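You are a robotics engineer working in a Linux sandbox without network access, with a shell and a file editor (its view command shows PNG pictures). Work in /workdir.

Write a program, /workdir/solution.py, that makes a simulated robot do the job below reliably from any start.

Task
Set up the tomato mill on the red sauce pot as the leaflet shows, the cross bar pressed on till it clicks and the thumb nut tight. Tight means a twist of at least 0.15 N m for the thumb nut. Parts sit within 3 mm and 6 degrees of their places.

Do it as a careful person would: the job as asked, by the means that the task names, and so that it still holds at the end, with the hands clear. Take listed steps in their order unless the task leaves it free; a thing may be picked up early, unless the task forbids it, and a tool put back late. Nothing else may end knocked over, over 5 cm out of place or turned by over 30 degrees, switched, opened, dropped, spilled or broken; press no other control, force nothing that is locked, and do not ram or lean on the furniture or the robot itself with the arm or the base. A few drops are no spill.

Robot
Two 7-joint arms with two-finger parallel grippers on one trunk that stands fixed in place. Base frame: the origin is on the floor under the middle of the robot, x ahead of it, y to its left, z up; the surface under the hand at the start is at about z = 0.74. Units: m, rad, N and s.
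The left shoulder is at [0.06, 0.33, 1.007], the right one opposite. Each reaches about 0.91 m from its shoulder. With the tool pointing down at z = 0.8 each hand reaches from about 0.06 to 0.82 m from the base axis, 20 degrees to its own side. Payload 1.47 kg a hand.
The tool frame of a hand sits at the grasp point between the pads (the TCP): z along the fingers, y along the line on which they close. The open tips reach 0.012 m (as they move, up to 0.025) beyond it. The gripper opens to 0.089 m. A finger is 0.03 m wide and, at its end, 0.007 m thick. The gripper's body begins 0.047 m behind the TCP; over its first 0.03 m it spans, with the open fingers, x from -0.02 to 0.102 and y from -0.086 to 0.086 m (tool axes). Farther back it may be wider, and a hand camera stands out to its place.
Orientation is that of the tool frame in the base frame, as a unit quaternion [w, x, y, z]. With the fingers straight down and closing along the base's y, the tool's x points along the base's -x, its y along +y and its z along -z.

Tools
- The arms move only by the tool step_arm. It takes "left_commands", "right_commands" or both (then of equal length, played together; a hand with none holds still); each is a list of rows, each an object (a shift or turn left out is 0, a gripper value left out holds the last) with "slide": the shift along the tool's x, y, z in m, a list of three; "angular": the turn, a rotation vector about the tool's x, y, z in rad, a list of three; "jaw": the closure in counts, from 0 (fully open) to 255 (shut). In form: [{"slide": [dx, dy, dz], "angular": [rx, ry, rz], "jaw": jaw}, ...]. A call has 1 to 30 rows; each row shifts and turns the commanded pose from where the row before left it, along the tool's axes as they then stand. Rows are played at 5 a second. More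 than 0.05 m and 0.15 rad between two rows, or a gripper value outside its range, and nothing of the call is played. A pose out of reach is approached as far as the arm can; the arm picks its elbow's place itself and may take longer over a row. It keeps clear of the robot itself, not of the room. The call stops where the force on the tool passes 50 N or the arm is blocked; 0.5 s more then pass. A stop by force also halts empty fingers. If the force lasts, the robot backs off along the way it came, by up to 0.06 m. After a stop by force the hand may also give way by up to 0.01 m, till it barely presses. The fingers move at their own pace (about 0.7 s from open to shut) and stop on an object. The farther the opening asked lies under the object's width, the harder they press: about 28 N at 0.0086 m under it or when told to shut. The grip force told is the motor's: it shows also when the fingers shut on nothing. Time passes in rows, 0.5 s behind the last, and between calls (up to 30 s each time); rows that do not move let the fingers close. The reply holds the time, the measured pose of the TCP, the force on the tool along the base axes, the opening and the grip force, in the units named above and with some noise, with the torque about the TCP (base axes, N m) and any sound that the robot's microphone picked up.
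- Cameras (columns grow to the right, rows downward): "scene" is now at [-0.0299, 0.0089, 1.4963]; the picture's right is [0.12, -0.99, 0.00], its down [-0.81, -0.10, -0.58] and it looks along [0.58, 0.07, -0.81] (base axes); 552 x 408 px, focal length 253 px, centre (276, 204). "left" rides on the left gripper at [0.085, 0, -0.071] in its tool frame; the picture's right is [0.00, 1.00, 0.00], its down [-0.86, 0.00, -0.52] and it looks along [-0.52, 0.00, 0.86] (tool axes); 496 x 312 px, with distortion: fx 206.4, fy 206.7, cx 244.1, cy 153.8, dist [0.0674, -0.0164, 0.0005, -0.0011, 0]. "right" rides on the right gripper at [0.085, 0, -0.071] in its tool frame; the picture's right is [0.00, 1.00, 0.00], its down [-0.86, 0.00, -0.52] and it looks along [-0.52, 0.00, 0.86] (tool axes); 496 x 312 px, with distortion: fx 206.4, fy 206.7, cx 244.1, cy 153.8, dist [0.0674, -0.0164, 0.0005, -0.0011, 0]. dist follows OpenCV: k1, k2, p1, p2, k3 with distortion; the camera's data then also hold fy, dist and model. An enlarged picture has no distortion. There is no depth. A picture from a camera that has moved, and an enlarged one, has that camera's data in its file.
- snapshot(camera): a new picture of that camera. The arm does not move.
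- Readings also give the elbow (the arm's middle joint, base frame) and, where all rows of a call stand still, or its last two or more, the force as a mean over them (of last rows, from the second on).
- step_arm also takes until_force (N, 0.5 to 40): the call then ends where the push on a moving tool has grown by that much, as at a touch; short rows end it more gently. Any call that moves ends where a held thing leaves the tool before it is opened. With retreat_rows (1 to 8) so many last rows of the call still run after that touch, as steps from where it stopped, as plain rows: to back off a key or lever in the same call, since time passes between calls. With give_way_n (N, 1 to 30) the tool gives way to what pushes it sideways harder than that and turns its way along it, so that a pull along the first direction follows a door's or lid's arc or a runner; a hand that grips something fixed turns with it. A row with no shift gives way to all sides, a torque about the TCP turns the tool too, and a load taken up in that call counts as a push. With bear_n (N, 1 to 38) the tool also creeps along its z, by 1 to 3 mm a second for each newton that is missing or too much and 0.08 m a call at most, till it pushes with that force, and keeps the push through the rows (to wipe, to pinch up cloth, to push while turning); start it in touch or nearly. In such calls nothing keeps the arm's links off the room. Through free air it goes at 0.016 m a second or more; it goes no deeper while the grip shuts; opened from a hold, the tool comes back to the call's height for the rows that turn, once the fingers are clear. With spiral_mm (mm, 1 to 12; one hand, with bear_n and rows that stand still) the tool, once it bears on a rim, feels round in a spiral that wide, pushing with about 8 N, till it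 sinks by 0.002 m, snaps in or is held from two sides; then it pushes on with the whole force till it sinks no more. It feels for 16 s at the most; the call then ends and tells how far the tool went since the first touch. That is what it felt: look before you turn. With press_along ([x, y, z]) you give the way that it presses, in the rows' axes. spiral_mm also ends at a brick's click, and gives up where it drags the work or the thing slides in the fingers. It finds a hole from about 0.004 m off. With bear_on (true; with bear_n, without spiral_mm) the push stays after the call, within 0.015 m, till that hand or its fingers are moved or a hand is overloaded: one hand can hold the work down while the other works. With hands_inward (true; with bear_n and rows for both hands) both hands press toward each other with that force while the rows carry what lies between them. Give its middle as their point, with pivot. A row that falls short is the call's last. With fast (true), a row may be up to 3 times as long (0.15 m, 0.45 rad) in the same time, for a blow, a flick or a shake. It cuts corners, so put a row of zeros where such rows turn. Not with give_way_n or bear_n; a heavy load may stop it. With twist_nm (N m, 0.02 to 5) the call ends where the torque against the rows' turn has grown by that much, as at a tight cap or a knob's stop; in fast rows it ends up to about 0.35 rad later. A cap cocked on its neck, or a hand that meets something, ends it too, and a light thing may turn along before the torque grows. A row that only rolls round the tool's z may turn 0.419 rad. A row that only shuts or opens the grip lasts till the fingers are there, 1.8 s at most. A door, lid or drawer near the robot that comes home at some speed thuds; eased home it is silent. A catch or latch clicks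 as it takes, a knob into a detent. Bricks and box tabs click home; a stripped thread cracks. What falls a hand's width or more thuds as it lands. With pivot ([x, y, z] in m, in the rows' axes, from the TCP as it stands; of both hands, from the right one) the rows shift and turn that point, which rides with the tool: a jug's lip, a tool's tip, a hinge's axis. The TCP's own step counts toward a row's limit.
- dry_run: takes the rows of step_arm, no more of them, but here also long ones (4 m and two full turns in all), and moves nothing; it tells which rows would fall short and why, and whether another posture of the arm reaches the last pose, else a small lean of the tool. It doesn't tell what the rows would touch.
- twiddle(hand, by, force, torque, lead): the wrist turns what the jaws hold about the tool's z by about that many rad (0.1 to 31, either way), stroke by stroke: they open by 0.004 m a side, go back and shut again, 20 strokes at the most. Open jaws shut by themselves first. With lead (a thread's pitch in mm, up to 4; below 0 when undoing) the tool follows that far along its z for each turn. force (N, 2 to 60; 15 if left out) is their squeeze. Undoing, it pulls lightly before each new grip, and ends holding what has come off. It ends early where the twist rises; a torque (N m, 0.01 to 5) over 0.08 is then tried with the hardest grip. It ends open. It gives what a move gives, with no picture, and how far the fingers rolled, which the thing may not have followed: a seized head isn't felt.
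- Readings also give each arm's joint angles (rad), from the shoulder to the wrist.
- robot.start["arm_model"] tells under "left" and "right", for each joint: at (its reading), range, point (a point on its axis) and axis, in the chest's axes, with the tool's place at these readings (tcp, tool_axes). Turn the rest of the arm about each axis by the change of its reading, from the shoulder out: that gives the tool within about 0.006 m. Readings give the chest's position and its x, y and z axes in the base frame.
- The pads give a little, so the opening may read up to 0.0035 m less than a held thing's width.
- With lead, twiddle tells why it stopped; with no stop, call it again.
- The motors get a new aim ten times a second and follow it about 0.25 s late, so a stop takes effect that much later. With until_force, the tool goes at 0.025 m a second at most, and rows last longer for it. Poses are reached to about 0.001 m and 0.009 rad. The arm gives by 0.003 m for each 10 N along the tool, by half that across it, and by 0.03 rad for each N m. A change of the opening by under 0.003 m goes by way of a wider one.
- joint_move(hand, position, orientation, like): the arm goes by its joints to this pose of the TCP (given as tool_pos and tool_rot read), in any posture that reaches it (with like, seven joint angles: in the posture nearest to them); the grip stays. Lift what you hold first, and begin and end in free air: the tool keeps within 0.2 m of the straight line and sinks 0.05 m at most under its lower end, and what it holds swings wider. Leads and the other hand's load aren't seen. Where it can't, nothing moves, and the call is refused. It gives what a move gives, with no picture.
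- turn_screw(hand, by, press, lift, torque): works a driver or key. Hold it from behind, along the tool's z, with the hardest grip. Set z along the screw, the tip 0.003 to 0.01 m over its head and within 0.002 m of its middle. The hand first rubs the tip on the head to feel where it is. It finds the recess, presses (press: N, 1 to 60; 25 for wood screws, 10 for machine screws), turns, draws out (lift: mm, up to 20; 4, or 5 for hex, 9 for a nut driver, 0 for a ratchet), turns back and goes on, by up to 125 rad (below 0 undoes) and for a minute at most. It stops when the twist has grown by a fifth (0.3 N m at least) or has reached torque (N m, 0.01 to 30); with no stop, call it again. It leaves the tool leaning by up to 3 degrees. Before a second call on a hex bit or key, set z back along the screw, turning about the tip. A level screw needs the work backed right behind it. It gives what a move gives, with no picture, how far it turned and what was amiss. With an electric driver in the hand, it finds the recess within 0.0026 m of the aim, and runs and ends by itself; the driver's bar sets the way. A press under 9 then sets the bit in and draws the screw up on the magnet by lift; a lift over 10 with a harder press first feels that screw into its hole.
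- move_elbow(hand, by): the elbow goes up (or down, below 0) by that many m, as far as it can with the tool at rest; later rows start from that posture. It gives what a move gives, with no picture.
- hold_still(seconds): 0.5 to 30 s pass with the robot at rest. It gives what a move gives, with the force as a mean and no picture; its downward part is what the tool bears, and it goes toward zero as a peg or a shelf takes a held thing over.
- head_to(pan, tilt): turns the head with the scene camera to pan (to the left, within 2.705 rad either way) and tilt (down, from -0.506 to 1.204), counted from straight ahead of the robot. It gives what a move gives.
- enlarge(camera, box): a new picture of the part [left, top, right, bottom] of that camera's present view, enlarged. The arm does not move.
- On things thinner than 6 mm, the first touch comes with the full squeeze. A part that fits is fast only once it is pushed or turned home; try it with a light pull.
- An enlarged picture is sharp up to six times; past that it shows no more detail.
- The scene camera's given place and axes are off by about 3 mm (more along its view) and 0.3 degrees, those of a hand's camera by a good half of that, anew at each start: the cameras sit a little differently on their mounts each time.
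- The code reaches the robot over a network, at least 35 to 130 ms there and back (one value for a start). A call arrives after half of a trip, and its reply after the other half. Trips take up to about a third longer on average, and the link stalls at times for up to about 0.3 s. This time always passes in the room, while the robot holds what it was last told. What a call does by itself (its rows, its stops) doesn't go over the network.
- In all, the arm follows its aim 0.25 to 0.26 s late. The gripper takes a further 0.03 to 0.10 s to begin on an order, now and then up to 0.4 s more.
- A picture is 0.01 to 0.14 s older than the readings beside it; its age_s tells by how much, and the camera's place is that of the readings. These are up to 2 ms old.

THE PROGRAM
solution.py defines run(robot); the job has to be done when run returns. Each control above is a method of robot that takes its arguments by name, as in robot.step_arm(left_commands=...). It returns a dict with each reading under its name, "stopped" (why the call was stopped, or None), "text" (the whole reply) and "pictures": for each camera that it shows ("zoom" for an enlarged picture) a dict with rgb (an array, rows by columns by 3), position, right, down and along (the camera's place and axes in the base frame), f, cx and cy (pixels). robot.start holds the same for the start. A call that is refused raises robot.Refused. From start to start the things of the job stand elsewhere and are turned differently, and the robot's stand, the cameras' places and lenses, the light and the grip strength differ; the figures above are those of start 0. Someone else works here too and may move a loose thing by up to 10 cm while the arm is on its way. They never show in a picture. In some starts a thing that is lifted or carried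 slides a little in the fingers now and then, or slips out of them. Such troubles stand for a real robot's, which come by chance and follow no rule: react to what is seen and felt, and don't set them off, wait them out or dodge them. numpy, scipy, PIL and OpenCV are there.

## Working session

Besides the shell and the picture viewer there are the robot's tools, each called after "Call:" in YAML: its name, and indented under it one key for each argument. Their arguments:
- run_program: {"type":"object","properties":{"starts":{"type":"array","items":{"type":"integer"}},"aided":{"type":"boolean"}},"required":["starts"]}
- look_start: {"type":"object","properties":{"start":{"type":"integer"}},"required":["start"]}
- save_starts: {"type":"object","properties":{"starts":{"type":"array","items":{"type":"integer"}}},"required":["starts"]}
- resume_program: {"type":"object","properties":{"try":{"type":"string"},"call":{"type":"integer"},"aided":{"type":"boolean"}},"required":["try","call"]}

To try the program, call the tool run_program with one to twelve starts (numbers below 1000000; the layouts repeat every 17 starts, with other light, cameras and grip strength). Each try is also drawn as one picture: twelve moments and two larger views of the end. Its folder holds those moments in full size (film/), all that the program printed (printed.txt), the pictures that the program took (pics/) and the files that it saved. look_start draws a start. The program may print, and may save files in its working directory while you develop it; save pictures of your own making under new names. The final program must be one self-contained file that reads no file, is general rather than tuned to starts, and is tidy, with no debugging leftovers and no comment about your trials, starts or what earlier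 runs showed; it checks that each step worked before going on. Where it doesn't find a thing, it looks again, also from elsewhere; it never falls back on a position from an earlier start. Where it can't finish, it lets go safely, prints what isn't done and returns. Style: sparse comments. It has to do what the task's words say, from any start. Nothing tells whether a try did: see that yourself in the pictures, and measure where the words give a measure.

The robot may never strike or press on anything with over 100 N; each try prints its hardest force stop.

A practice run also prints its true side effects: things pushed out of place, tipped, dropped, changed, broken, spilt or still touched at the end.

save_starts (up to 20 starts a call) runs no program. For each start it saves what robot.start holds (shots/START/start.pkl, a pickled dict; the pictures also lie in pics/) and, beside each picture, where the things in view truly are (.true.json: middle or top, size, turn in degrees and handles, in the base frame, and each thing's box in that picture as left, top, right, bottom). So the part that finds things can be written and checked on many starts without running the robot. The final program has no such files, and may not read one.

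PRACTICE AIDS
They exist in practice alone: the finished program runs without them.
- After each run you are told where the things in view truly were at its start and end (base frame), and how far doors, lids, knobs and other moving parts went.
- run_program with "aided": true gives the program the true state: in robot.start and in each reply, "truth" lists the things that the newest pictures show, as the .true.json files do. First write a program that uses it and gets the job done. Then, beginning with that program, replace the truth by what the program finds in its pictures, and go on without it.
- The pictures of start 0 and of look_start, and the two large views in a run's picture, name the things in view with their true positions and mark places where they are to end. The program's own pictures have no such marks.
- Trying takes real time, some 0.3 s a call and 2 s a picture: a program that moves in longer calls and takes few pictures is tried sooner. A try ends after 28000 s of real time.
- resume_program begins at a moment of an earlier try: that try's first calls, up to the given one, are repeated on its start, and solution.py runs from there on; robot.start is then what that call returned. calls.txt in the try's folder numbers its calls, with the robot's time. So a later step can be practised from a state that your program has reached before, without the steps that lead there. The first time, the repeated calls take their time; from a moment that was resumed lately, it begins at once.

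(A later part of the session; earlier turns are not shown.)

```bash
cd /workdir; cat src/50_room.py src/60_arm.py
```

```text
# ---------------------------------------------------------------- reach and clearance

OPEN = 0.0889
TIP = 0.0245
PAD = 0.0155
LINK = 0.05
SWIVELS = (0, 0.35, 0.7, 1.0)
CORNERS = grid((0, 1), (0, 1), (0, 1))


def hand_boxes(gap):
    """One half of the gripper as boxes in its tool frame, pad first; the other half is its mirror image in y."""
    g, tip = gap / 2 / MM, 25 - 13 * (gap / OPEN) ** 2.6
    return np.array([[(-15.5, g, tip - 40), (15.5, g + 7.5, tip)], [(-11, g + 5, -25), (11, g + 16, tip - 8)],
                     [(-20, g, -33), (20, g + 32, -20)], [(-20, g, -70), (20, min(g + 51, 87), -33)],
                     [(-37, 0, -150), (37, 53, -45)], [(70, 0, -100), (115, 20, -55)],
                     [(30, 0, -130), (90, 20, -80)], [(-60, 0, -125), (0, 25, -78)]]) * MM


def hand_corners(gap):
    boxes = hand_boxes(gap)
    half = boxes[:, :1] + CORNERS * (boxes[:, 1:] - boxes[:, :1])
    return np.hstack([half, half * [1, -1, 1]])


def hand_gaps(tool, gap, cloud):
    """How near each of the gripper's boxes comes to the points."""
    local = place(inv(tool), cloud[norm(cloud - place(tool, -0.06 * Z)) < 0.18])
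    local[:, 1] = abs(local[:, 1])
    low, high = hand_boxes(gap).swapaxes(0, 1)
    return norm(np.maximum(low - local[:, None], local[:, None] - high).clip(0)).min(0, initial=1)


def finger_faces(gap):
    sides = np.array([(0, 1, 3, 2), (4, 5, 7, 6), (0, 1, 5, 4), (2, 3, 7, 6), (0, 2, 6, 4), (1, 3, 7, 5)])
    return hand_corners(gap)[:3].reshape(-1, 8, 3)[:, np.vstack([sides[:, :3], sides[:, [0, 2, 3]]])].reshape(-1, 3, 3)


class Chain:
    """The kinematics of one arm, for many postures at once."""

    def __init__(self, start, side):
        model, chest = start["arm_model"][side], np.array(start["chest position"])
        self.zero, self.limits = np.array(model["at"]), np.array(model["range"])
        self.points, self.axes = model["point"] + chest, unit(np.array(model["axis"]))
        self.tool = frame(model["tcp"] + chest, Rotation.from_matrix(np.transpose(model["tool_axes"])).as_matrix())
        self.shoulder = self.points[0]

    def forward(self, q):
        """The tool's poses, and the joints' places and axes."""
        T, points, axes = np.tile(np.eye(4), (len(q), 1, 1)), [], []
        for point, axis, angle in zip(self.points, self.axes, (q - self.zero).T):
            points.append(T[:, :3, :3] @ point + T[:, :3, 3])
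            axes.append(T[:, :3, :3] @ axis)
            R = Rotation.from_rotvec(np.outer(angle, axis)).as_matrix()
            T[:, :3, :3] = T[:, :3, :3] @ R
            T[:, :3, 3] = points[-1] - T[:, :3, :3] @ point
        return T @ self.tool, np.stack(points, 1), np.stack(axes, 1)

    def solve(self, poses, swivel):
        """Joint angles for the poses, with the third joint at swivel, and which of them are good."""
        sense, free = np.sign(self.axes[0, 2]), [0, 1, 3, 4, 5, 6]
        azimuth = bearing((poses[:, :3, 3] - 0.25 * poses[:, :3, 2] - self.shoulder).T)
        roll = np.arctan2(poses[:, 1, 0] + poses[:, 0, 1], poses[:, 0, 0] - poses[:, 1, 1]) - azimuth
        q = np.tile([0, 0.2, swivel, 1.6, 0, 1.2, 0], (len(poses), 1))
        q[:, 0], q[:, 6] = sense * azimuth, -sense * roll
        busy = np.arange(len(poses))
        for _ in range(25):
            T, points, axes = self.forward(q[busy])
            turn = Rotation.from_matrix(poses[busy, :3, :3] @ T[:, :3, :3].swapaxes(1, 2)).as_rotvec()
            miss = np.c_[poses[busy, :3, 3] - T[:, :3, 3], 0.3 * turn]
            J = np.concatenate([np.cross(axes, T[:, None, :3, 3] - points), 0.3 * axes], 2)[:, free]
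            step = np.linalg.solve(J @ J.swapaxes(1, 2) + 1e-4 * np.eye(6), J @ miss[..., None])[..., 0]
            q[busy[:, None], free] += step * 0.5 / np.maximum(abs(step).max(1, keepdims=True), 0.5)
            busy = busy[norm(miss) > 0.3 * MM]
            if not len(busy):
                break
        q[:, 6] = wrap(q[:, 6])
        good = (q > self.limits[:, 0] + 0.08).all(1) & (q < self.limits[:, 1] - 0.08).all(1) & (q[:, 3] > 0.45)
        good[busy] = False
        return q, good

    def links(self, q):
        """The middles of balls of radius LINK that cover the arm, with the housings that stand out from its joints."""
        T, P, A = self.forward(q)
        return np.stack([P[:, 2], *(P[:, 3] - d * A[:, 3] for d in (0, 0.04, 0.08)),
                         *(P[:, 5] - d * A[:, 4] for d in (0, 0.1, 0.15, 0.2)), P[:, 5] - 0.068 * A[:, 5],
                         P[:, 5] - 0.045 * A[:, 5] - 0.06 * A[:, 4],
                         *(P[:, 6] - d * T[:, :3, 2] for d in (0, 0.06, 0.12))], 1)


def strain(gaps, least, ample):
    """A cost that is nothing where the gaps are ample, and prohibitive where one is under the least."""
    return (ramp(gaps, ample, least) ** 2 + (gaps < least) * (100 + (least - gaps) / MM)).sum(-1)


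class Obstacles:
    """The table, the wall on the right and a cloud of points, with the cost of coming near them."""

    LEAST = np.array([1, 1, 3, 4, 4, 4, 4, 4]) * MM
    AMPLE = np.array([5, 6, 15, 20, 20, 20, 20, 20]) * MM

    def __init__(self, wall, cloud):
        self.wall, self.cloud, self.tree = wall, cloud, cKDTree(cloud)

    def gaps(self, points):
        nearest = self.tree.query(points, distance_upper_bound=0.1)[0]
        return np.minimum(nearest, np.minimum(points[..., 1] - self.wall, points[..., 2] - TABLE))

    def of_links(self, links):
        return strain((self.gaps(links) - LINK).min(-1, keepdims=True), 0.005, 0.04)

    def of_hand(self, tool, gap, care=0.0):
        corners = place(tool, hand_corners(gap)).min(1)
        gaps = np.minimum(hand_gaps(tool, gap, self.cloud), np.minimum(corners[:, 1] - self.wall, corners[:, 2] - TABLE))
        return strain(gaps, self.LEAST + care / 3, self.AMPLE + care)

    def of_load(self, points):
        return strain(self.gaps(points).min(keepdims=True), 0.005, 0.025)

    def room(self, points, above=TABLE):
        """How far the points are, seen from above, from all that stands higher than that."""
        return cKDTree(self.cloud[self.cloud[:, 2] > above, :2]).query(points[..., :2])[0]


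# ---------------------------------------------------------------- ways to hold the parts

# Where the pads pinch a part, how thick it is there and how far beyond that the tips reach (mm),
# and how much the hand may pitch about the closing line when the part is to be fitted (degrees).
PINCHES = dict(disc=((0, 0, 13), 14, 8, 30), paddle=((0, 0, 82), 9.8, 12, 45), spring=((0, 0, 22), 17, 6.5, 60),
               bar=((0, 0, 4), 24, 3, 0), crank=((8, 0, 6), 22, 4.5, 15), nut=((0, 0, 12), 25.8, 7.5, 30),
               bowl=((87.5, 0, 63), 4.3, 14, 30), pot=((88, 0, 95), 5.3, 14, 30))


def aliases(name, T):
    """The poses that cannot be told from T and matter for the grip."""
    if name in ("spring", "bar"):
        return [T, T @ frame(2 * SHAPES[name].centre[2] * Z, rot(np.pi * Y))]
    return [T]


def pinches(name, T, makeshift):
    """Frames on the part with z along the fingers and y across the pads, each with a cost and the thickness there."""
    spot, width = np.array(PINCHES[name][0]) * MM, PINCHES[name][1] * MM
    level = bearing(T[2]) + around(24)
    straight = frame(spot, pointing(0))
    if name == "bowl":
        wall = frame(spot, rot(25 * DEG * Y) @ pointing(TURN / 4))
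        angles = (28, -28, 180, 45, -45, 150, -150)
        return [(0.5 * (abs(a) > 30), spin(a * DEG) @ wall @ spin(flip), width) for a in angles for flip in around(2)]
    if name == "pot":
        wall = frame(spot, pointing(TURN / 4))
        return [(0, spin(a) @ wall @ spin(flip), width) for a in around(24) if abs(np.sin(a)) > 0.6 for flip in around(2)]
    if name == "bar":
        offsets = (0, 0.03, -0.03, 0.06, -0.06) if makeshift else (0,)
        return [(20 * abs(x), frame(x * X) @ straight @ spin(flip), width) for x in offsets for flip in around(2)]
    if name == "crank":
        knob = [(0.5, frame([0.08, 0, 0.036], pointing(a)), 0.026) for a in level] if makeshift else []
        return [(0.1 * flip, straight @ spin(flip), width) for flip in around(2)] + knob
    drops = (0, 0.003, 0.006) if name == "spring" and lean(T) > 1 else (0,)
    return [(50 * drop, spin(a) @ frame(-drop * Z) @ straight, width) for a in level for drop in drops]


def grips(name, T, makeshift=False):
    """Tool poses for picking up the part at T, each with its cost and the thickness gripped.

    A makeshift grip only has to do for setting the part down elsewhere.
    """
    _, _, reach, most = PINCHES[name]
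    floor = place(T, SHAPES[name].hull)[:, 2].min() + 1.8 * MM
    found = []
    for (cost, site, width), pitch in product(pinches(name, T, makeshift), np.arange(-90, 91, 15)):
        P = T @ site @ spin(pitch * DEG, Y)
        down = unit(-P[2, :3] * [1, 0, 1])
        bite = min(reach * MM, P[2, 3] - floor - abs(P[2, 1]) * (width / 2 + 0.012))
        if (makeshift or abs(pitch) <= most) and -P[2, 2] > 0.3 and abs(P[2, 1]) < 0.45 and bite > 1.2 * MM:
            # The pads' lowest corner goes that far under the pinch.
            across = PAD * np.clip(1.2 * down[0], -0.85, 0.85)
            corner = np.array([across, 0, TIP]) + (PAD - abs(across)) * abs(down[0]) * down
            found.append((cost + (pitch / 30) ** 2 + 3 * P[2, 1] ** 2, P @ frame(bite * down - corner), width))
    return found


# ---------------------------------------------------------------- moving an arm

class Arm:
    """One arm with its gripper and camera. aim is the pose last commanded; held is the name of the part it holds."""

    def __init__(self, robot, readings, side):
        self.robot, self.readings, self.side = robot, readings, side
        self.chain, self.mount = Chain(robot.start, side), np.zeros(6)
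        self.camera = robot.start["pictures"][side]
        self.aim = self.pose
        self.eye = inv(self.aim) @ View(self.camera).pose
        self.held, self.grasp, self.width, self.snapped = None, None, 0, False

    def read(self, key):
        return np.array(self.readings[self.side + "_" + key])

    @property
    def pose(self):
        return frame(self.read("tool_pos"), Rotation.from_quat(np.roll(self.read("tool_rot"), -1)).as_matrix())

    @property
    def gap(self):
        return max(float(self.read("finger_gap")), 0.0)

    def call(self, control, **arguments):
        reply = getattr(self.robot, control)(**arguments)
        self.readings.update(reply)
        self.snapped |= "snap" in reply["text"] or "click" in reply["text"]
        if reply["stopped"]:
            self.aim = self.pose
        if self.held and (self.gap < 0.4 * self.width or "left the tool" in str(reply["stopped"])):
            name, self.held = self.held, None
            raise Setback(f"the {name} slipped out of the hand")
        return reply

    def play(self, rows, **guards):
        """Plays rows; tells whether the last of them was reached."""
        for first in range(0, len(rows), 30):
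            if self.call("step_arm", **{self.side + "_commands": rows[first:first + 30]}, **guards)["stopped"]:
                return False
        return True

    def slide(self, goal, step=0.02, still=1, **guards):
        """Moves the tool straight to goal; tells whether it got there."""
        way, turn = goal[:3, 3] - self.aim[:3, 3], rotvec(inv(self.aim) @ goal)
        count = int(max(norm(way) / step, norm(turn) / 0.12)) + 1
        rows = [dict(slide=(way @ self.aim[:3, :3] @ rot(turn * i / count) / count).tolist(), angular=(turn / count).tolist())
                for i in range(count)]
        self.aim = goal
        return self.play(rows + [{}] * still, **guards)

    def shift(self, way, **options):
        return self.slide(shifted(self.aim, way), **options)

    def steer(self, spot):
        """Brings the tool over spot, by its readings."""
        for _ in range(3):
            self.shift(0.8 * (spot - self.pose[:3, 3]) * [1, 1, 0], still=2)
            if norm((spot - self.pose[:3, 3])[:2]) < 0.35 * MM:
                break

    def swing(self, goal, q):
        """Moves to goal by the joints, into the posture q."""
        try:
            quaternion = np.roll(Rotation.from_matrix(goal[:3, :3]).as_quat(), 1)
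            self.aim, before = goal, self.aim
            self.call("joint_move", hand=self.side, position=goal[:3, 3].tolist(), orientation=quaternion.tolist(),
                      like=q.tolist())
        except self.robot.Refused:
            self.aim = before
            self.slide(goal, 0.03)
        if norm((self.pose - goal)[:3, 3]) > 0.008 or norm(rotvec(inv(self.pose) @ goal)) > 0.06:
            self.aim = self.pose
            raise Setback(f"the {self.side} arm did not get where it was sent")

    def open(self, gap):
        self.held = None
        if abs(gap - self.gap) > 1.5 * MM or self.read("grasp_force") > 5:
            self.play([dict(jaw=int(np.clip(255 * (1 - gap / OPEN), 0, 255))), {}])

    def shut(self):
        self.play([dict(jaw=255), {}])

    def photo(self, points, margin):
        """An enlarged view of the points and that much round them."""
        camera, local = self.camera, place(inv(self.pose @ self.eye), points)
        size = np.array(camera["rgb"].shape[1::-1])
        u = (local[:, :2] / np.maximum(local[:, 2:], 0.02)).clip(-1.3, 1.3)
        u = u * (1 + 0.05 * (u * u).sum(1, keepdims=True)) * camera["f"] + [camera["cx"], camera["cy"]]
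        border = margin * camera["f"] / max(np.median(local[:, 2]), 0.05)
        low, high = (u.min(0) - border).clip(0, size), (u.max(0) + border).clip(0, size)
        box = size * np.clip(((high - low) / size).max(), 0.17, 1)
        low = ((low + high - box) / 2).clip(0, size - box)
        picture = self.robot.enlarge(camera=self.side, box=[int(n) for n in (*low, *(low + box))])["pictures"]["zoom"]
        return View(picture, self.mount, place(self.pose, finger_faces(self.gap)))

    def load(self):
        """Points of the held part in the tool frame."""
        hull = SHAPES[self.held].hull
        return place(self.grasp, hull[::len(hull) // 400 + 1])

    def outline(self):
        """Points on the arm and its hand, for the other arm to keep off."""
        balls = self.chain.links(self.read("joint angles")[None])[0]
        directions = unit(grid((-1, 0, 1), (-1, 0, 1), (-1, 0, 1)))
        corners = place(self.pose, hand_corners(self.gap)).reshape(-1, 3)
        return np.vstack([(balls[:, None] + LINK * directions).reshape(-1, 3), corners])

    def choose(self, options, obstacles, count=1, care=0.0):
        """Ranks options of (cost, tool poses, finger gap) by reach and clearance.

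        Gives the best of them as (cost, index, joint angles at the first pose).
        """
        if not options:
            return []
        poses = np.array([option[1] for option in options])
        costs, postures = np.full(len(poses), np.inf), np.zeros((len(poses), 7))
        for swivel in SWIVELS if self.side == "right" else SWIVELS[:1]:
            q, good = self.chain.solve(poses.reshape(-1, 4, 4), swivel)
            cost = np.full(len(q), np.inf)
            cost[good] = obstacles.of_links(self.chain.links(q[good])) + 0.5 * ramp(q[good, 3], 0.7, 0.45)
            q = q.reshape(len(poses), -1, 7)
            cost = cost.reshape(len(poses), -1).max(1) + 0.2 * swivel + 100 * (np.ptp(q[..., 6], axis=1) > 2)
            cost += 0.05 * norm(q[:, 0] - self.read("joint angles"))
            postures[cost < costs], costs = q[cost < costs, 0], np.minimum(cost, costs)
        costs += [option[0] for option in options]
        ranked = []
        for i in np.argsort(costs):
            if costs[i] > (ranked[count - 1][0] if len(ranked) >= count else 50):
                break
            cost = costs[i] + max(obstacles.of_hand(pose, options[i][2], care) for pose in poses[i])
            if cost < 50:
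                ranked = sorted(ranked + [(cost, i, postures[i])], key=lambda entry: entry[0])
        return ranked[:count]

    def travel(self, goal, q, obstacles):
        """Goes to goal by the joints, over higher poses where the direct way is not clear."""
        now = self.read("joint angles")

        def raised(T, swivel, height):
            p = np.maximum(T[:3, 3], [0, obstacles.wall + 0.1 + 2 * (height - 0.95), height])
            out = (p - 0.25 * T[:3, 2] - self.chain.shoulder) * [1, 1, 0]
            via = frame(p - unit(out) * max(norm(out) - 0.67 + 0.6 * (p[2] - 0.95), 0), T[:3, :3])
            angles, good = self.chain.solve(via[None], swivel)
            return [(via, angles[0])] if good[0] else []

        def cost(route):
            stops = np.array([now] + [angles for _, angles in route])
            way = resample(stops, 0.12)[1:-1]
            costs = [obstacles.of_hand(T, self.gap, 0.01) + (obstacles.of_load(place(T, self.load())) if self.held else 0)
                     for T in self.chain.forward(way)[0]] + obstacles.of_links(self.chain.links(way))
            return costs.max(initial=0) + 0.3 * len(route) + 0.1 * norm(np.diff(stops, axis=0)).sum()

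        best = [(goal, q)]
        least = cost(best) if norm(q - now) > 0.12 else 0
        for height in (0.95, 1.0, 1.06):
            if least > 1.5:
                first, last = raised(self.aim, now[2], height), raised(goal, q[2], height)
                for route in (first, last, first + last):
                    price = cost(route + [(goal, q)])
                    if price < least:
                        least, best = price, route + [(goal, q)]
        for stop in best:
            self.swing(*stop)
```

```bash
cd /workdir; cat src/70_scene.py; cat src/90_run.py
```

```text
# ---------------------------------------------------------------- knowing where things are

SEEN = 0.25
HOOKED = 0.064
PARKED = dict(left=frame([0.30, 0.42, 1.28], pointing(0.2)), right=frame([0.30, -0.31, 1.30], pointing(0.1)))


def likely_poses(name, T):
    """The poses to try for a part that was seen only roughly at T."""
    centre = SHAPES[name].centre
    step = min(0.003 / SHAPES[name].radius, 0.1)
    turns = [rot(a * Z) @ T[:3, :3] for a in ([0] if name in ("disc", "nut", "spring") else spread(5 * step, step))]
    if aloft(name, T):
        turns += [R @ T[:3, :3] for tilt in (6, 14, 25) for R in tipped(tilt, 8)]
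        return [frame(place(T, centre) - R @ centre, R) for R in turns]
    if name in ("pot", "paddle", "spring", "nut"):
        turns += postures(name, False)
    return [shifted(resting(name, R), place(T, centre) * [1, 1, 0]) for R in turns]


class Scene:
    """The poses of the things, and the ways to look at them."""

    def __init__(self, robot):
        self.robot, self.readings = robot, dict(robot.start)
        self.left, self.right = Arm(robot, self.readings, "left"), Arm(robot, self.readings, "right")
        self.things, self.fitted = {}, []
        self.table, self.wall, self.fixtures, self.backdrop = None, None, np.array([[1.1, 0, 1.0]]), []

    def obstacles(self, without=None, beside=None):
        clouds = [place(T, SHAPES[name].hull) for name, T in self.things.items() if name != without]
        return Obstacles(self.wall, np.vstack([self.fixtures] + clouds + ([beside.outline()] if beside else [])))

    def neighbours(self, name, T):
        """The things that may hide some of a part at T."""
        middle = place(T, SHAPES[name].centre)
        shapes = [(SHAPES[other], pose) for other, pose in self.things.items() if other != name]
        return [(shape, pose) for shape, pose in shapes
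                if norm(place(pose, shape.centre) - middle) < shape.radius + SHAPES[name].radius + 0.02]

    def park(self, arm):
        goal = PARKED[arm.side]
        if norm((arm.pose - goal)[:3, 3]) < 0.01:
            return
        q = arm.chain.solve(goal[None], 0)[0][0]
        if self.wall is not None:
            return arm.travel(goal, q, self.obstacles())
        if arm.aim[1, 3] < -0.3:
            arm.shift([0, -0.29 - arm.aim[1, 3], 0.05], step=0.04)
        arm.swing(goal, q)

    def use(self, arm):
        self.park(self.left if arm is self.right else self.right)

    def overview(self, camera, whole, low, high, width):
        """That part of the camera's picture, put together from enlarged tiles."""
        size = np.array(whole["rgb"].shape[1::-1])
        low, high, tile = np.maximum(low, 0), np.minimum(high, size), width * size / size[0]
        corners = grid(*(np.linspace(a, b - t, int(np.ceil((b - a) / t))) for a, b, t in zip(low, high, tile)))
        tiles = [self.robot.enlarge(camera=camera, box=[int(n) for n in (*c, *(c + tile))])["pictures"]["zoom"] for c in corners]
        return stitch(whole, tiles)

    def from_head(self):
        self.park(self.left)
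        self.park(self.right)
        self.robot.head_to(pan=0.0, tilt=0.93)
        whole = self.robot.snapshot(camera="scene")["pictures"]["scene"]
        u = View(whole).project(grid((0.25, 0.9), (-0.68, 0.55), (TABLE, TABLE + 0.12)))
        return Overview(View(self.overview("scene", whole, u.min(0), u.max(0), 0.6 * whole["f"])))

    def from_hand(self, arm, spot):
        self.station(arm, spot, 0.36, [])
        size = np.array(arm.camera["rgb"].shape[1::-1])
        whole = self.robot.enlarge(camera=arm.side, box=[0, 0, *size.tolist()])["pictures"]["zoom"]
        picture = self.overview(arm.side, whole, size * [0.1, 0], size * [0.9, 0.85], 0.45 * size[0])
        return Overview(View(picture, arm.mount, place(arm.pose, finger_faces(arm.gap))))

    def survey(self):
        """Finds the table, the wall, what stands at the back, and roughly all the parts."""
        overview = self.from_head()
        self.table, leaflet = overview.table(), overview.leaflet()
        self.wall = self.table[1] - 0.013
        if leaflet is not None:
            sheet = resample(np.array([leaflet[:2], leaflet[:1:-1]]), 0.01)
            self.fixtures = resample(sheet.swapaxes(0, 1), 0.01).reshape(-1, 3)
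            self.backdrop.append(leaflet[None])
            overview.claim(leaflet[None])
        for name in overview.SPOTS:
            found = overview.search(name, self.table, [(SHAPES[other], T) for other, T in self.things.items()])
            if found:
                self.things[name] = found[0][1]
                if name not in ("board", "bar"):
                    overview.claim(place(found[0][1], SHAPES[name].faces))
            if name == "bowl":
                cans = overview.cans(self.table)
                self.fixtures = np.vstack([self.fixtures, cans.reshape(-1, 3)])
                self.backdrop.append(np.hstack([cans + 0.015 * Y, cans - 0.015 * Y]))
                overview.claim(self.backdrop[-1])

    def sightings(self, overview, name):
        """Up to three different places where the part may be, the likeliest first."""
        others = [(SHAPES[other], T) for other, T in self.things.items() if other != name]
        for polygons in self.backdrop:
            overview.claim(polygons)
        for other, T in self.things.items():
            if other not in (name, "board", "bar"):
                overview.claim(place(T, SHAPES[other].faces))
        height = TABLE + HOOKED * (name in self.fitted)
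        found = [entry for unusual in (False, True) for entry in overview.search(name, self.table, others, unusual, height)]
        found, places = sorted(found, key=lambda entry: -entry[0]), []
        for score, T in found:
            middle = place(T, SHAPES[name].centre)
            fresh = all(norm(middle - place(P, SHAPES[name].centre)) > 0.02 or abs(lean(P) - lean(T)) > 1 for P in places)
            if fresh and score > max(0.15, 0.6 * found[0][0]):
                places.append(T)
        return places[:3]

    def guesses(self, arm, name):
        """Where to look for a part: where it last was, then wherever wide views from the head or the hand suggest."""
        if name in self.things:
            yield self.things[name]
        self.things.pop(name, None)
        yield from self.sightings(self.from_head(), name)
        sides = (0.35, 0.1) if arm is self.left else (self.wall + 0.2, self.wall + 0.45)
        for y, x in product(sides, (0.7, 0.42)):
            self.things.pop(name, None)
            yield from self.sightings(self.from_hand(arm, np.array([x, y, TABLE])), name)
        self.things.pop(name, None)

    def station(self, arm, spot, distance, earlier, slant=0.0):
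        """Brings the hand's camera to look at spot from that far, and from another side than in the earlier views."""
        obstacles, options = self.obstacles(arm.held), []
        outward = bearing(spot - arm.chain.shoulder)
        leans = [np.eye(3)] + [rot(tilt * DEG * np.cross(heading(outward + side), Z))
                               for tilt in (20, 40) for side in (0, -0.7, 0.7, np.pi)] + [rot(np.cross(heading(outward), Z))]
        for R, yaw, farther in product(leans, around(12), (0, 0.05)):
            R = R @ pointing(yaw)
            ray = R @ rot(-26 * DEG * Y) @ Z
            P = frame(spot - (distance + farther) * ray - R @ arm.eye[:3, 3], R)
            alike = sum(ramp(np.arccos(np.clip(ray @ unit(spot - view.pose[:3, 3]), -1, 1)), 0.65, 0.1)
                        + 0.3 * max(R[:, 1] @ view.pose[:3, 0], 0) for view in earlier)
            blocked = obstacles.tree.query(spot - np.arange(0.04, distance, 0.01)[:, None] * ray)[0].min() < 0.008
            options.append((1.5 * alike + blocked + 6 * farther + (2 + 4 * slant) * abs(np.cos(slant) + ray[2]), [P], arm.gap))
        ranked = arm.choose(options, obstacles, care=0.02)
        if not ranked:
            raise Setback("no place from which to look")
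        arm.travel(options[ranked[0][1]][1][0], ranked[0][2], obstacles)

    def photograph(self, arm, names, margin):
        """Views of each of the parts from several sides; more of them while the camera has yet to be calibrated."""
        shape, T, views = SHAPES[names[0]], self.things[names[0]], {name: [] for name in names}
        spot = place(T, shape.centre)
        if aloft(names[0], T):
            spot = T[:3, 3] * [1, 1, 0] + (TABLE + 0.15) * Z
        slant = 55 * DEG if names[0] == "pot" and self.fitted else 0
        for _ in range(3 if slant else 2 if arm.mount.any() else 4):
            self.station(arm, spot, 0.18 + 0.6 * shape.radius, views[names[0]], slant)
            for name in names:
                views[name].append(arm.photo(place(self.things[name], SHAPES[name].hull), margin))
        return views

    def match(self, arm, name, views, starts, shifts, step):
        """Takes the best match in the views for the part's pose, if all of them bear it out."""
        shape, others = SHAPES[name], self.neighbours(name, starts[0])
        fits = []
        for T in scan(views, shape, starts, shifts, step):
            T = fit(views, shape, T, [0.01, 0.01, 0.004, 0.05, 0.05, 0.3], others, reaches=(5, 3, 1.5))
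            fits.append(fit(views, shape, *settled(name, T), others, reaches=(2, 1.5, 0.8)))
        T = max(fits, key=lambda pose: agreement(views, shape, pose, others).sum())
        calibrating = not arm.mount.any()
        if calibrating:
            level = frame([*T[:2, 3], TABLE + HOOKED * aloft(name, T)], rot(bearing(T[:, 0]) * Z))
            T = fit(views, shape, level, [0.01, 0.01, 0.0002, 0.003, 0.003, 0.2], others, calibrate=True,
                    reaches=(4, 3, 2, 1.5, 1, 0.8))
        shares = agreement(views, shape, T, others)
        if len(shares) < 2 or shares.mean() < SEEN or shares.min() < 0.5 * SEEN:
            arm.mount *= not calibrating
            raise Setback(f"the {name} is not where it was expected")
        self.things[name] = T

    def locate(self, arm, name):
        """Finds a part that lies about; gives the close views of it."""
        self.use(arm)
        shifts = grid(spread(0.021, 0.003), spread(0.021, 0.003), [0] if name == "pot" else [0, 0.004, 0.008, 0.012])
        for guess in self.guesses(arm, name):
            self.things[name] = guess
            try:
                views = self.photograph(arm, [name], 0.028)[name]
                self.match(arm, name, views, likely_poses(name, guess), shifts, 0.003)
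                return views
            except Setback as setback:
                print(f"{setback}: looking further")
        raise Setback(f"the {name} is nowhere to be seen")

    def inspect(self, arm, *names):
        """Measures parts whose places are nearly known."""
        self.use(arm)
        views = self.photograph(arm, names, 0.012)
        shifts = grid(spread(0.006, 0.002), spread(0.006, 0.002), spread(0.006, 0.003))
        for name in names:
            self.match(arm, name, views[name], [self.things[name]], shifts, 0.002)

    def look_in_hand(self, arm):
        """Measures how the held part sits between the fingers."""
        shape, tool = SHAPES[arm.held], arm.pose
        believed, pinch = tool @ arm.grasp, tool @ frame((TIP - 0.008) * Z)
        views, others = [arm.photo(place(believed, shape.hull), 0.012)], self.neighbours(arm.held, believed)
        about = dict(others=others, axes=tool[:3, :3], pivot=(inv(believed) @ pinch)[:3, 3])
        sag = 0.06 if arm.held == "bowl" else 0.01
        best = fit(views, shape, believed, [0.7 * MM, 0.4 * MM, 0.7 * MM, sag, 0.04, sag], **about)
        share = agreement(views, shape, best, others)[0]
        turns = grid([0], spread(0.25, min(0.002 / shape.radius, 0.08)), [0])
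        shifts = grid(spread(0.012, 0.0015), [0], spread(0.012, 0.0015))
        if arm.held == "bowl":
            turns, shifts = grid(*[spread(0.08, 0.04)] * 3), grid(spread(0.003, 0.003), [0], spread(0.006, 0.003))
        starts = [pinch @ frame(R=rot(turn)) @ inv(pinch) @ believed for turn in turns]
        for T in scan(views, shape, starts, shifts @ tool[:3, :3].T, norm(shifts[1] - shifts[0]), 5):
            T = fit(views, shape, T, [3 * MM, 0.4 * MM, 3 * MM, sag, 0.1, sag], reaches=(4, 3, 1.5, 0.8), **about)
            rival = agreement(views, shape, T, others)[0] - 0.03 - 6 * norm(place(T, about["pivot"]) - pinch[:3, 3])
            if rival > share:
                best, share = T, rival
        if share < 0.8 * SEEN:
            raise Setback(f"the {arm.held} does not sit well in the hand")
        arm.grasp = inv(tool) @ best


def run(robot):
    job = Job(robot)
    steps = [("look over the table", job.survey)] + [(f"fit the {name}", job.install, name) for name in ORDER]
    steps += [("tighten the nut", job.tighten), ("centre the mill", job.centre)]
    try:
        while steps:
            job.persist(*steps[0][1:])
            steps.pop(0)
        job.park(job.right)
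        print("The mill is set up.")
    except Setback:
        print("Not done:", ", ".join(step[0] for step in steps))
```

```bash
cd /workdir; cat src/80_job.py
```

```text
# ---------------------------------------------------------------- the job

ORDER = ("bowl", "disc", "paddle", "spring", "bar", "crank", "nut")
REACH = 0.67
TWIST = 0.25

# For each part: what it sits on, and in how many ways round. Then, in mm: its height over that thing's foot;
# how far over its seat it arrives, and is lined up; how far short of its seat it may be let go; its play.
SEATS = dict(bowl=("pot", 2, 64, 65, 15, 6, 3), disc=("bowl", 12, 4, 105, 10, 4, 2), paddle=("disc", 12, 3, 95, 24, 5, 1),
             spring=("paddle", 12, 46, 100, 79, 30, 1), bar=("bowl", 2, 84, 68, 48, 9, 0.6),
             crank=("paddle", 4, 95, 50, 30, 4, 0.6), nut=("paddle", 12, 113, 35, 12, 3, 0.6))


class Job(Scene):
    """The steps of the job. unsure is set while the mill may have been shifted unseen."""

    unsure = False

    def seats(self, name):
        """The poses in which the part belongs on what has been set up so far."""
        base, ways, height = SEATS[name][:3]
        T = self.things[base]
        p = place(T, height * MM * Z)
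        if "paddle" in self.fitted:
            p[:2] = place(self.things["paddle"], 0.11 * Z)[:2]
        yaws = bearing(T[:, 0]) + around(ways) + (TURN / 4 if name == "bar" else 0)
        if name == "bowl":
            yaws = [yaws[np.argmax(heading(yaws) @ [-1, 0.5, 0])]]
        drops = (0, 0.02) if name == "spring" else (0,)
        return [frame(p + drop * Z, rot(yaw * Z)) for drop in drops for yaw in yaws]

    def rests(self, arm, name):
        """Upright poses for the part on a free and handy spot of the table."""
        obstacles, hull = self.obstacles(name), SHAPES[name].hull
        spots = grid(np.arange(self.table[0] + 0.08, 0.7, 0.03), np.arange(self.wall + 0.17, self.table[2] - 0.13, 0.03), [TABLE])
        out = norm((spots - arm.chain.shoulder)[:, :2])
        costs = (ramp(obstacles.room(spots, TABLE + 0.03), 0.14, 0.04) + ramp(abs(out - 0.45), 0.1, 0.25)
                 + 0.5 * norm((spots - self.things[name][:3, 3])[:, :2]))
        ranked = []
        for yaw in np.pi + spread(1.2, 0.4) if name == "bowl" else around(8):
            points = spots[:, None] + hull[::len(hull) // 60] @ rot(yaw * Z).T
            free = np.minimum(obstacles.room(points), points[..., 0] - self.table[0]).min(1)
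            cost = costs + 2 * ramp(free, 0.04, 0.01)
            ranked.append((cost.min(), frame(spots[cost.argmin()], rot(yaw * Z))))
        return [T for cost, T in ranked if cost < min(entry[0] for entry in ranked) + 0.7]

    def setting(self, arm, grasp, width, goals, rise, obstacles):
        """The goal at which a part held like that is best set down: (cost, goal, joint angles over it), or None."""
        drops = [goal[2, 3] - goals[0][2, 3] for goal in goals]
        options = [(50 * drop, [shifted(goal, h * Z) @ inv(grasp) for h in (rise - drop, 0)], width + 0.01)
                   for goal, drop in zip(goals, drops)]
        return next(((cost, goals[i], q) for cost, i, q in arm.choose(options, obstacles)), None)

    def plan(self, arm, name, T, goals, rise, makeshift=False):
        """A grip that serves both to pick the part up at T and to set it down, or None."""
        obstacles, options, details = self.obstacles(name), [], []
        for alias in aliases(name, T):
            for (cost, P, width), (extra, play) in product(grips(name, alias, makeshift), ((0, 0.014), (0.7, 0.007))):
                options.append((cost + extra, [P @ frame(-0.07 * Z), P, shifted(P, 0.03 * Z)], width + play))
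                details.append((alias, inv(P) @ alias, width, width + play))
        best, least = None, np.inf
        for cost, i, q in arm.choose(options, obstacles, 40):
            alias, grasp, width, gap = details[i]
            if cost < least - 0.5 and hand_gaps(np.eye(4), gap, place(grasp, SHAPES[name].hull)).min() > 0.5 * MM:
                setting = self.setting(arm, grasp, width, goals, rise, obstacles)
                if setting and cost + setting[0] < least:
                    best, least = (*details[i], q), cost + setting[0]
        return best

    def grasp(self, arm, name, views, T, grasp, width, gap, q):
        """Closes the hand on the part at T, after a last look that it is still there."""
        shape, others = SHAPES[name], self.neighbours(name, T)
        self.things[name] = T
        arm.open(gap)
        arm.travel(T @ inv(grasp) @ frame(-0.07 * Z), q, self.obstacles())
        views = views + [arm.photo(place(T, shape.hull), 0.008)]
        T = fit(views, shape, *settled(name, T), others, reaches=(2, 1, 0.8))
        shares = agreement(views, shape, T, others)
        if shares[-1] < 0.45 * shares[:-1].mean():
            raise Setback(f"the {name} has been moved")
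        goal = T @ inv(grasp)
        arm.slide(goal @ frame(-0.07 * Z), still=0)
        arm.slide(goal, step=0.005, until_force=5)
        if norm((arm.pose - goal)[:3, 3]) > 0.003:
            raise Setback(f"the hand met something on its way to the {name}")
        grasp = inv(arm.pose) @ T
        grasp[1, 3] -= (inv(arm.pose) @ goal)[1, 3]
        arm.shut()
        if not 0.6 * width < arm.gap < width + 0.004:
            raise Setback(f"the hand did not get hold of the {name}")
        self.things[name] = T
        arm.held, arm.grasp, arm.width = name, grasp, width

    def lift(self, arm):
        clear = SEATS[arm.held][3] * MM if aloft(arm.held, self.things[arm.held]) else 0.03
        if not arm.shift(clear * Z, step=0.006):
            raise Setback(f"the {arm.held} is stuck")

    def release(self, arm, rise):
        """Lets go, and draws the fingers up along their own faces."""
        self.things[arm.held] = arm.pose @ arm.grasp
        arm.open(arm.width + 0.012)
        across = arm.pose[:3, 1]
        arm.shift(rise * unit(Z - across[2] * across), step=0.012)

    def set_aside(self, arm):
        """Stands the held part on a free spot of the table."""
        name, obstacles = arm.held, self.obstacles(arm.held)
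        setting = self.setting(arm, arm.grasp, arm.width, self.rests(arm, name), 0.06, obstacles)
        if not setting:
            raise Setback(f"there is no free spot for the {name}")
        _, rest, q = setting
        arm.travel(shifted(rest, 0.06 * Z) @ inv(arm.grasp), q, obstacles)
        if arm.shift(-0.045 * Z, step=0.005, until_force=5):
            arm.shift(-0.016 * Z, step=0.0015, until_force=4)
        self.release(arm, 0.07)

    def rake(self, arm, name):
        """Draws a part that cannot be gripped where it lies out into the open, with the finger tips."""
        T, obstacles, rests = self.things[name], self.obstacles(name), self.rests(arm, name)
        hull, middle = place(T, SHAPES[name].hull), place(T, SHAPES[name].centre) * [1, 1, 0]
        level, gap = hull[:, 2].min() + 0.0025, min(0.3 * SHAPES[name].radius, 0.03)
        options, moves = [], []
        for length, angle in product((0.035, 0.06), around(24)):
            way = heading(angle)
            if way @ (rests[0][:3, 3] - T[:3, 3]) < 0 or obstacles.gaps(hull[::10] + length * way + 0.005 * Z).min() < 0.004:
                continue
            met = hull[abs((hull - middle) @ np.cross(Z, way)) < gap / 2 + 0.01]
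            for tilt, flip in product(np.array([20, 30, 45]) * DEG, around(2)):
                behind = ((met - middle) @ way - (met[:, 2] - level).clip(0) * np.tan(tilt)).min() - 0.0025
                P = frame(middle + behind * way + level * Z, pointing(angle + np.pi, tilt)) @ frame([PAD, 0, -TIP]) @ spin(flip)
                options.append((tilt + 10 * length, [shifted(P, 0.06 * Z), P, shifted(P, (length + 0.003) * way)], gap))
                moves.append(length * way)
        for _, i, q in arm.choose(options, obstacles, 6):
            if self.plan(arm, name, shifted(T, moves[i]), rests, 0.06, True):
                above, first, last = options[i][1]
                arm.open(gap)
                arm.travel(above, q, self.obstacles())
                if not arm.slide(first, step=0.005, until_force=4):
                    raise Setback(f"the fingers did not get behind the {name}")
                arm.slide(last, step=0.004, until_force=12)
                self.things[name] = shifted(T, moves[i])
                arm.shift(0.05 * Z)
                return
        raise Setback(f"the {name} lies where the hand cannot get at it")

    def fetch(self, arm, name):
        """Picks the part up in a grip fit for its seat; first moves it to where that can be had, if need be."""
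        for _ in range(4):
            views = self.locate(arm, name)
            if self.seated(name):
                return
            direct = self.plan(arm, name, self.things[name], self.seats(name), SEATS[name][3] * MM)
            grip = direct or self.plan(arm, name, self.things[name], self.rests(arm, name), 0.06, True)
            if not grip:
                self.rake(arm, name)
                continue
            self.grasp(arm, name, views, *grip)
            self.lift(arm)
            if direct:
                return self.look_in_hand(arm)
            self.set_aside(arm)
        raise Setback(f"no good grip was found on the {name}")

    def insert(self, arm, goal, slack, play):
        """Lowers the tool to goal in small steps; where the part catches, tries the likeliest spots beside."""
        spots = grid(spread(5 * play, play / 2), spread(5 * play, play / 2), [0])
        likely = (1 + (norm(spots) / (2 * play)) ** 2) ** -2.0
        chance, ledge, target, catches = likely, np.inf, goal[:3, 3], 0
        arm.steer(target)
        free = arm.read("mean force")
        while catches < 24:
            push, height = arm.read("wrist_force") - free, arm.pose[2, 3] - goal[2, 3]
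            pressing = push[2] > 2.5 + abs(free[2])
            if height < slack and (pressing or arm.aim[2, 3] < goal[2, 3] - 3.9 * MM):
                return
            if pressing:
                here = arm.pose[:3, 3] * [1, 1, 0]
                if height < ledge - 0.003:
                    chance, ledge, centre = likely, height, here
                chance = chance * (1 - 0.9 * np.exp(-0.5 * (norm(spots + centre - here) / play) ** 2))
                catches += 1
                arm.shift((arm.pose[2, 3] + 0.002 - arm.aim[2, 3]) * Z, still=0)
                arm.steer(centre + spots[chance.argmax()])
            else:
                drop = np.clip(arm.aim[2, 3] - goal[2, 3] + 0.5 * MM, 1.4 * MM, 2.5 * MM)
                arm.shift(give(push) - drop * Z, still=0)
        raise Setback(f"the {arm.held} does not go into its place")

    def click(self, arm):
        """Presses the bar onto the pins, giving way to them, until it is heard to snap on."""
        for _ in range(20):
            if arm.snapped:
                return
            push, turn = arm.read("wrist_force"), arm.read("wrist_torque")[2]
            P = shifted(arm.aim, give(push) - 1.2 * MM * (push[2] < 11) * Z)
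            arm.slide(frame(P[:3, 3], rot(0.045 * turn * (abs(turn) > 0.05) * Z) @ P[:3, :3]))
        raise Setback("the bar did not click on")

    def check_base(self, arm, name):
        """Makes sure that what the held part goes onto has stayed where it was."""
        base = "pot" if name == "bowl" else "bowl"
        shape, T = SHAPES[base], self.things[base]
        views, held = [arm.photo(place(T, shape.hull), 0.01)], [(SHAPES[name], arm.pose @ arm.grasp)]
        seen = fit(views, shape, T, [1.5 * MM, 1.5 * MM, 0.5 * MM, 0.005, 0.005, 0.01], held)
        if agreement(views, shape, seen, held)[0] < 0.6 * SEEN:
            raise Setback(f"the {base} has been moved")

    def put_on(self, arm, name):
        rise, entry, slack, play = np.array(SEATS[name][3:]) * MM
        self.things.pop(name)
        obstacles, self.unsure = self.obstacles(), name != "bowl"
        setting = self.setting(arm, arm.grasp, arm.width, self.seats(name), rise, obstacles)
        if not setting:
            raise Setback(f"the {name} cannot be brought to its place as it is held")
        _, seat, q = setting

        def tool(height):
            return shifted(seat, height * Z) @ inv(arm.grasp)

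        arm.travel(tool(rise), q, obstacles)
        self.check_base(arm, name)
        self.look_in_hand(arm)
        arm.slide(tool(rise), still=0)
        if not arm.slide(tool(entry), step=0.005, until_force=5):
            arm.shift(0.005 * Z)
        self.look_in_hand(arm)
        arm.slide(tool(entry), still=0)
        arm.snapped = False
        self.insert(arm, tool(0), slack, play)
        if name == "bar":
            self.click(arm)
        self.release(arm, tool(rise)[2, 3] - arm.aim[2, 3])
        self.things[name] = seat

    def seated(self, name):
        T, seat = self.things[name], self.seats(name)[0]
        off, high, leaning = dict(bowl=(9, 2, 1.6), disc=(4, 4, 4), paddle=(4, 4, 4), bar=(3, 2.5, 4)).get(name, (5, 4, 12))
        return norm((T - seat)[:2, 3]) < off * MM and -0.008 < T[2, 3] - seat[2, 3] < high * MM and lean(T) < leaning * DEG

    def verify(self, arm, name):
        """Looks that the part sits well, and measures anew what the next part goes onto."""
        self.inspect(arm, name, *dict(disc=["bowl"], spring=["paddle", "bowl"], bar=["paddle"], crank=["paddle"]).get(name, []))
        if not self.seated(name):
            raise Setback(f"the {name} does not sit in its place")

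    def bring_pot(self):
        """Draws the pot nearer if the right hand could not work over it."""
        arm = self.left
        for _ in range(3):
            views = self.locate(arm, "pot")
            T, obstacles = self.things["pot"], self.obstacles("pot")
            if norm((T[:3, 3] - self.right.chain.shoulder)[:2]) < REACH:
                return
            moves = grid(spread(0.24, 0.01), spread(0.24, 0.01), [0])
            out = norm((T[:3, 3] + moves - self.right.chain.shoulder)[:, :2])
            moves = moves[(out < REACH - 0.008) & (out > REACH - 0.03)]
            hull = place(T, SHAPES["pot"].hull[::12])
            free = np.min([obstacles.room(hull + share * moves[:, None]).min(1) for share in (0.33, 0.67, 1)], axis=0)
            move = moves[np.argmin(norm(moves) + 0.1 * ramp(free, 0.03, 0.005) + (free < 0.005))]
            found = [(cost + 3 * abs(P[:3, 0] @ unit(move)), P, width) for cost, P, width in grips("pot", T)]
            options = [(cost, [P @ frame(-0.07 * Z), P, shifted(P, move)], width + 0.016) for cost, P, width in found]
            ranked = arm.choose(options, obstacles)
            if not ranked:
                break
            _, i, q = ranked[0]
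            self.grasp(arm, "pot", views, T, inv(found[i][1]) @ T, found[i][2], options[i][2], q)
            arm.shift(move, step=0.005, until_force=20)
            self.release(arm, 0.06)
        raise Setback("the pot is out of reach")

    def find_mill(self):
        """Finds the bowl on the pot; the pot and what has been fitted are where it has taken them."""
        before = self.things["bowl"]
        carried = {name: self.things.pop(name) for name in ["pot"] + self.fitted[1:]}
        try:
            self.locate(self.right, "bowl")
        finally:
            move = self.things.setdefault("bowl", before) @ inv(before)
            self.things.update({name: move @ T for name, T in carried.items()})
        self.inspect(self.right, self.fitted[-1], *{"paddle"} & set(self.fitted[:-1]))

    def install(self, name):
        arm = self.left if name == "bowl" else self.right
        if not arm.mount.any():
            self.locate(arm, "bowl")
        if name == "bowl" and not ("bowl" in self.things and aloft(name, self.things[name])):
            self.bring_pot()
        elif self.unsure:
            self.find_mill()
        self.unsure = False
        self.fetch(arm, name)
        if arm.held:
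            self.put_on(arm, name)
            self.verify(arm, name)
        self.unsure = False
        self.fitted.append(name)

    def over_nut(self, centre):
        """Brings the open right hand down round the nut."""
        arm, obstacles = self.right, self.obstacles("nut")
        spot = centre * [1, 1, 0] + (self.things["nut"][2, 3] + TIP + 0.0045) * Z
        outward = bearing(spot - arm.chain.shoulder)
        options = [(abs(a), [frame(spot + h * Z, pointing(outward + a)) for h in (0.035, 0)], 0.04) for a in spread(1.5, 0.5)]
        ranked = arm.choose(options, obstacles)
        if not ranked:
            raise Setback("the nut is out of reach")
        above, down = options[ranked[0][1]][1]
        arm.open(0.04)
        arm.travel(above, ranked[0][2], self.obstacles())
        if not arm.slide(down, step=0.005, until_force=5):
            raise Setback("the hand met something on its way to the nut")

    def block_crank(self):
        """Holds the shut left fingers in the knob's way, so that the paddle cannot turn with the nut."""
        arm, obstacles = self.left, self.obstacles(beside=self.right)
        centre = place(self.things["paddle"], 0.129 * Z)
        options = []
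        for angle, tilt in product(around(24), (85, 70)):
            P = frame(centre + 0.07 * heading(angle), pointing(angle + np.pi, tilt * DEG)) @ frame(-TIP * Z)
            options.append((abs(wrap(angle - 2.1)) + (tilt < 80), [P @ frame(-0.06 * Z), P], 0))
        ranked = arm.choose(options, obstacles)
        if not ranked:
            raise Setback("the left hand cannot get at the crank")
        before, post = options[ranked[0][1]][1]
        arm.shut()
        arm.travel(before, ranked[0][2], obstacles)
        if not arm.slide(post, step=0.005, until_force=4):
            raise Setback("the left hand met something on its way to the crank")
        return before

    def tighten(self):
        self.use(self.right)
        self.over_nut(self.things["nut"][:3, 3])
        before, tight = self.block_crank(), False
        for _ in range(6):
            reply = self.right.call("twiddle", hand="right", by=12, lead=1, torque=TWIST)
            self.right.aim = self.right.pose
            tight = "torque asked for" in str(reply["stopped"])
            if tight:
                break
        self.right.open(0.04)
        self.right.shift(0.04 * Z)
        knob = bearing((before - self.things["paddle"])[:3, 3]) + 0.27
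        self.left.slide(before, step=0.01)
        turn = spin(knob - bearing(self.things["crank"][:, 0]))
        self.things["paddle"] = self.things["paddle"] @ turn
        self.things["crank"] = frame(place(self.things["paddle"], 0.095 * Z), rot(knob * Z))
        self.things["nut"] = frame(place(self.things["paddle"], 0.107 * Z))
        self.inspect(self.right, "crank", "nut")
        if not tight or self.things["nut"][2, 3] - self.things["crank"][2, 3] > 0.0145 or lean(self.things["crank"]) > 4 * DEG:
            raise Setback("the nut is not tight")

    def centre(self):
        """Sees that the mill stands in the middle of the pot; if not, moves it there by the nut."""
        arm = self.right
        for _ in range(4):
            self.inspect(arm, "pot", "bowl", "nut")
            miss = (self.things["pot"] - self.things["bowl"])[:3, 3] * [1, 1, 0]
            if norm(miss) < 1.6 * MM:
                return
            self.over_nut(self.things["nut"][:3, 3])
            arm.shut()
            arm.shift(miss + 0.6 * MM * unit(miss), step=0.001)
            arm.open(0.04)
            arm.shift(0.04 * Z)
            for name in self.fitted:
                self.things[name] = shifted(self.things[name], miss)
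        raise Setback("the mill does not stay in the middle of the pot")

    def back_off(self):
        """Frees both hands and takes them clear of the work."""
        for arm in (self.right, self.left):
            if arm.held == "pot" or not arm.held and arm.read("grasp_force") > 5 and arm.gap > 0.002:
                arm.open(arm.gap + 0.012)
            if arm.pose[2, 3] < 1.0:
                arm.aim = arm.pose
                sideways = arm.pose[2, 2] > -0.4 and not arm.held
                arm.shift(-0.06 * arm.pose[:3, 2] if sideways else np.clip(0.985 - arm.pose[2, 3], 0.02, 0.13) * Z, step=0.008)
            if arm.held:
                self.things[arm.held] = arm.pose @ arm.grasp
                self.set_aside(arm)

    def persist(self, step, *arguments):
        """Does a step, starting it afresh after each setback."""
        for tries_left in range(4, -1, -1):
            try:
                return step(*arguments)
            except Setback as setback:
                print(f"setback: {setback}")
                try:
                    self.back_off()
                except Setback as further:
                    print(f"setback: {further}")
                if not tries_left:
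                    raise


def give(push):
    """The sideways shift that takes a push off the tool."""
    return 0.15 * MM * push * [1, 1, 0] * (norm(push[:2]) > 1.3)
```

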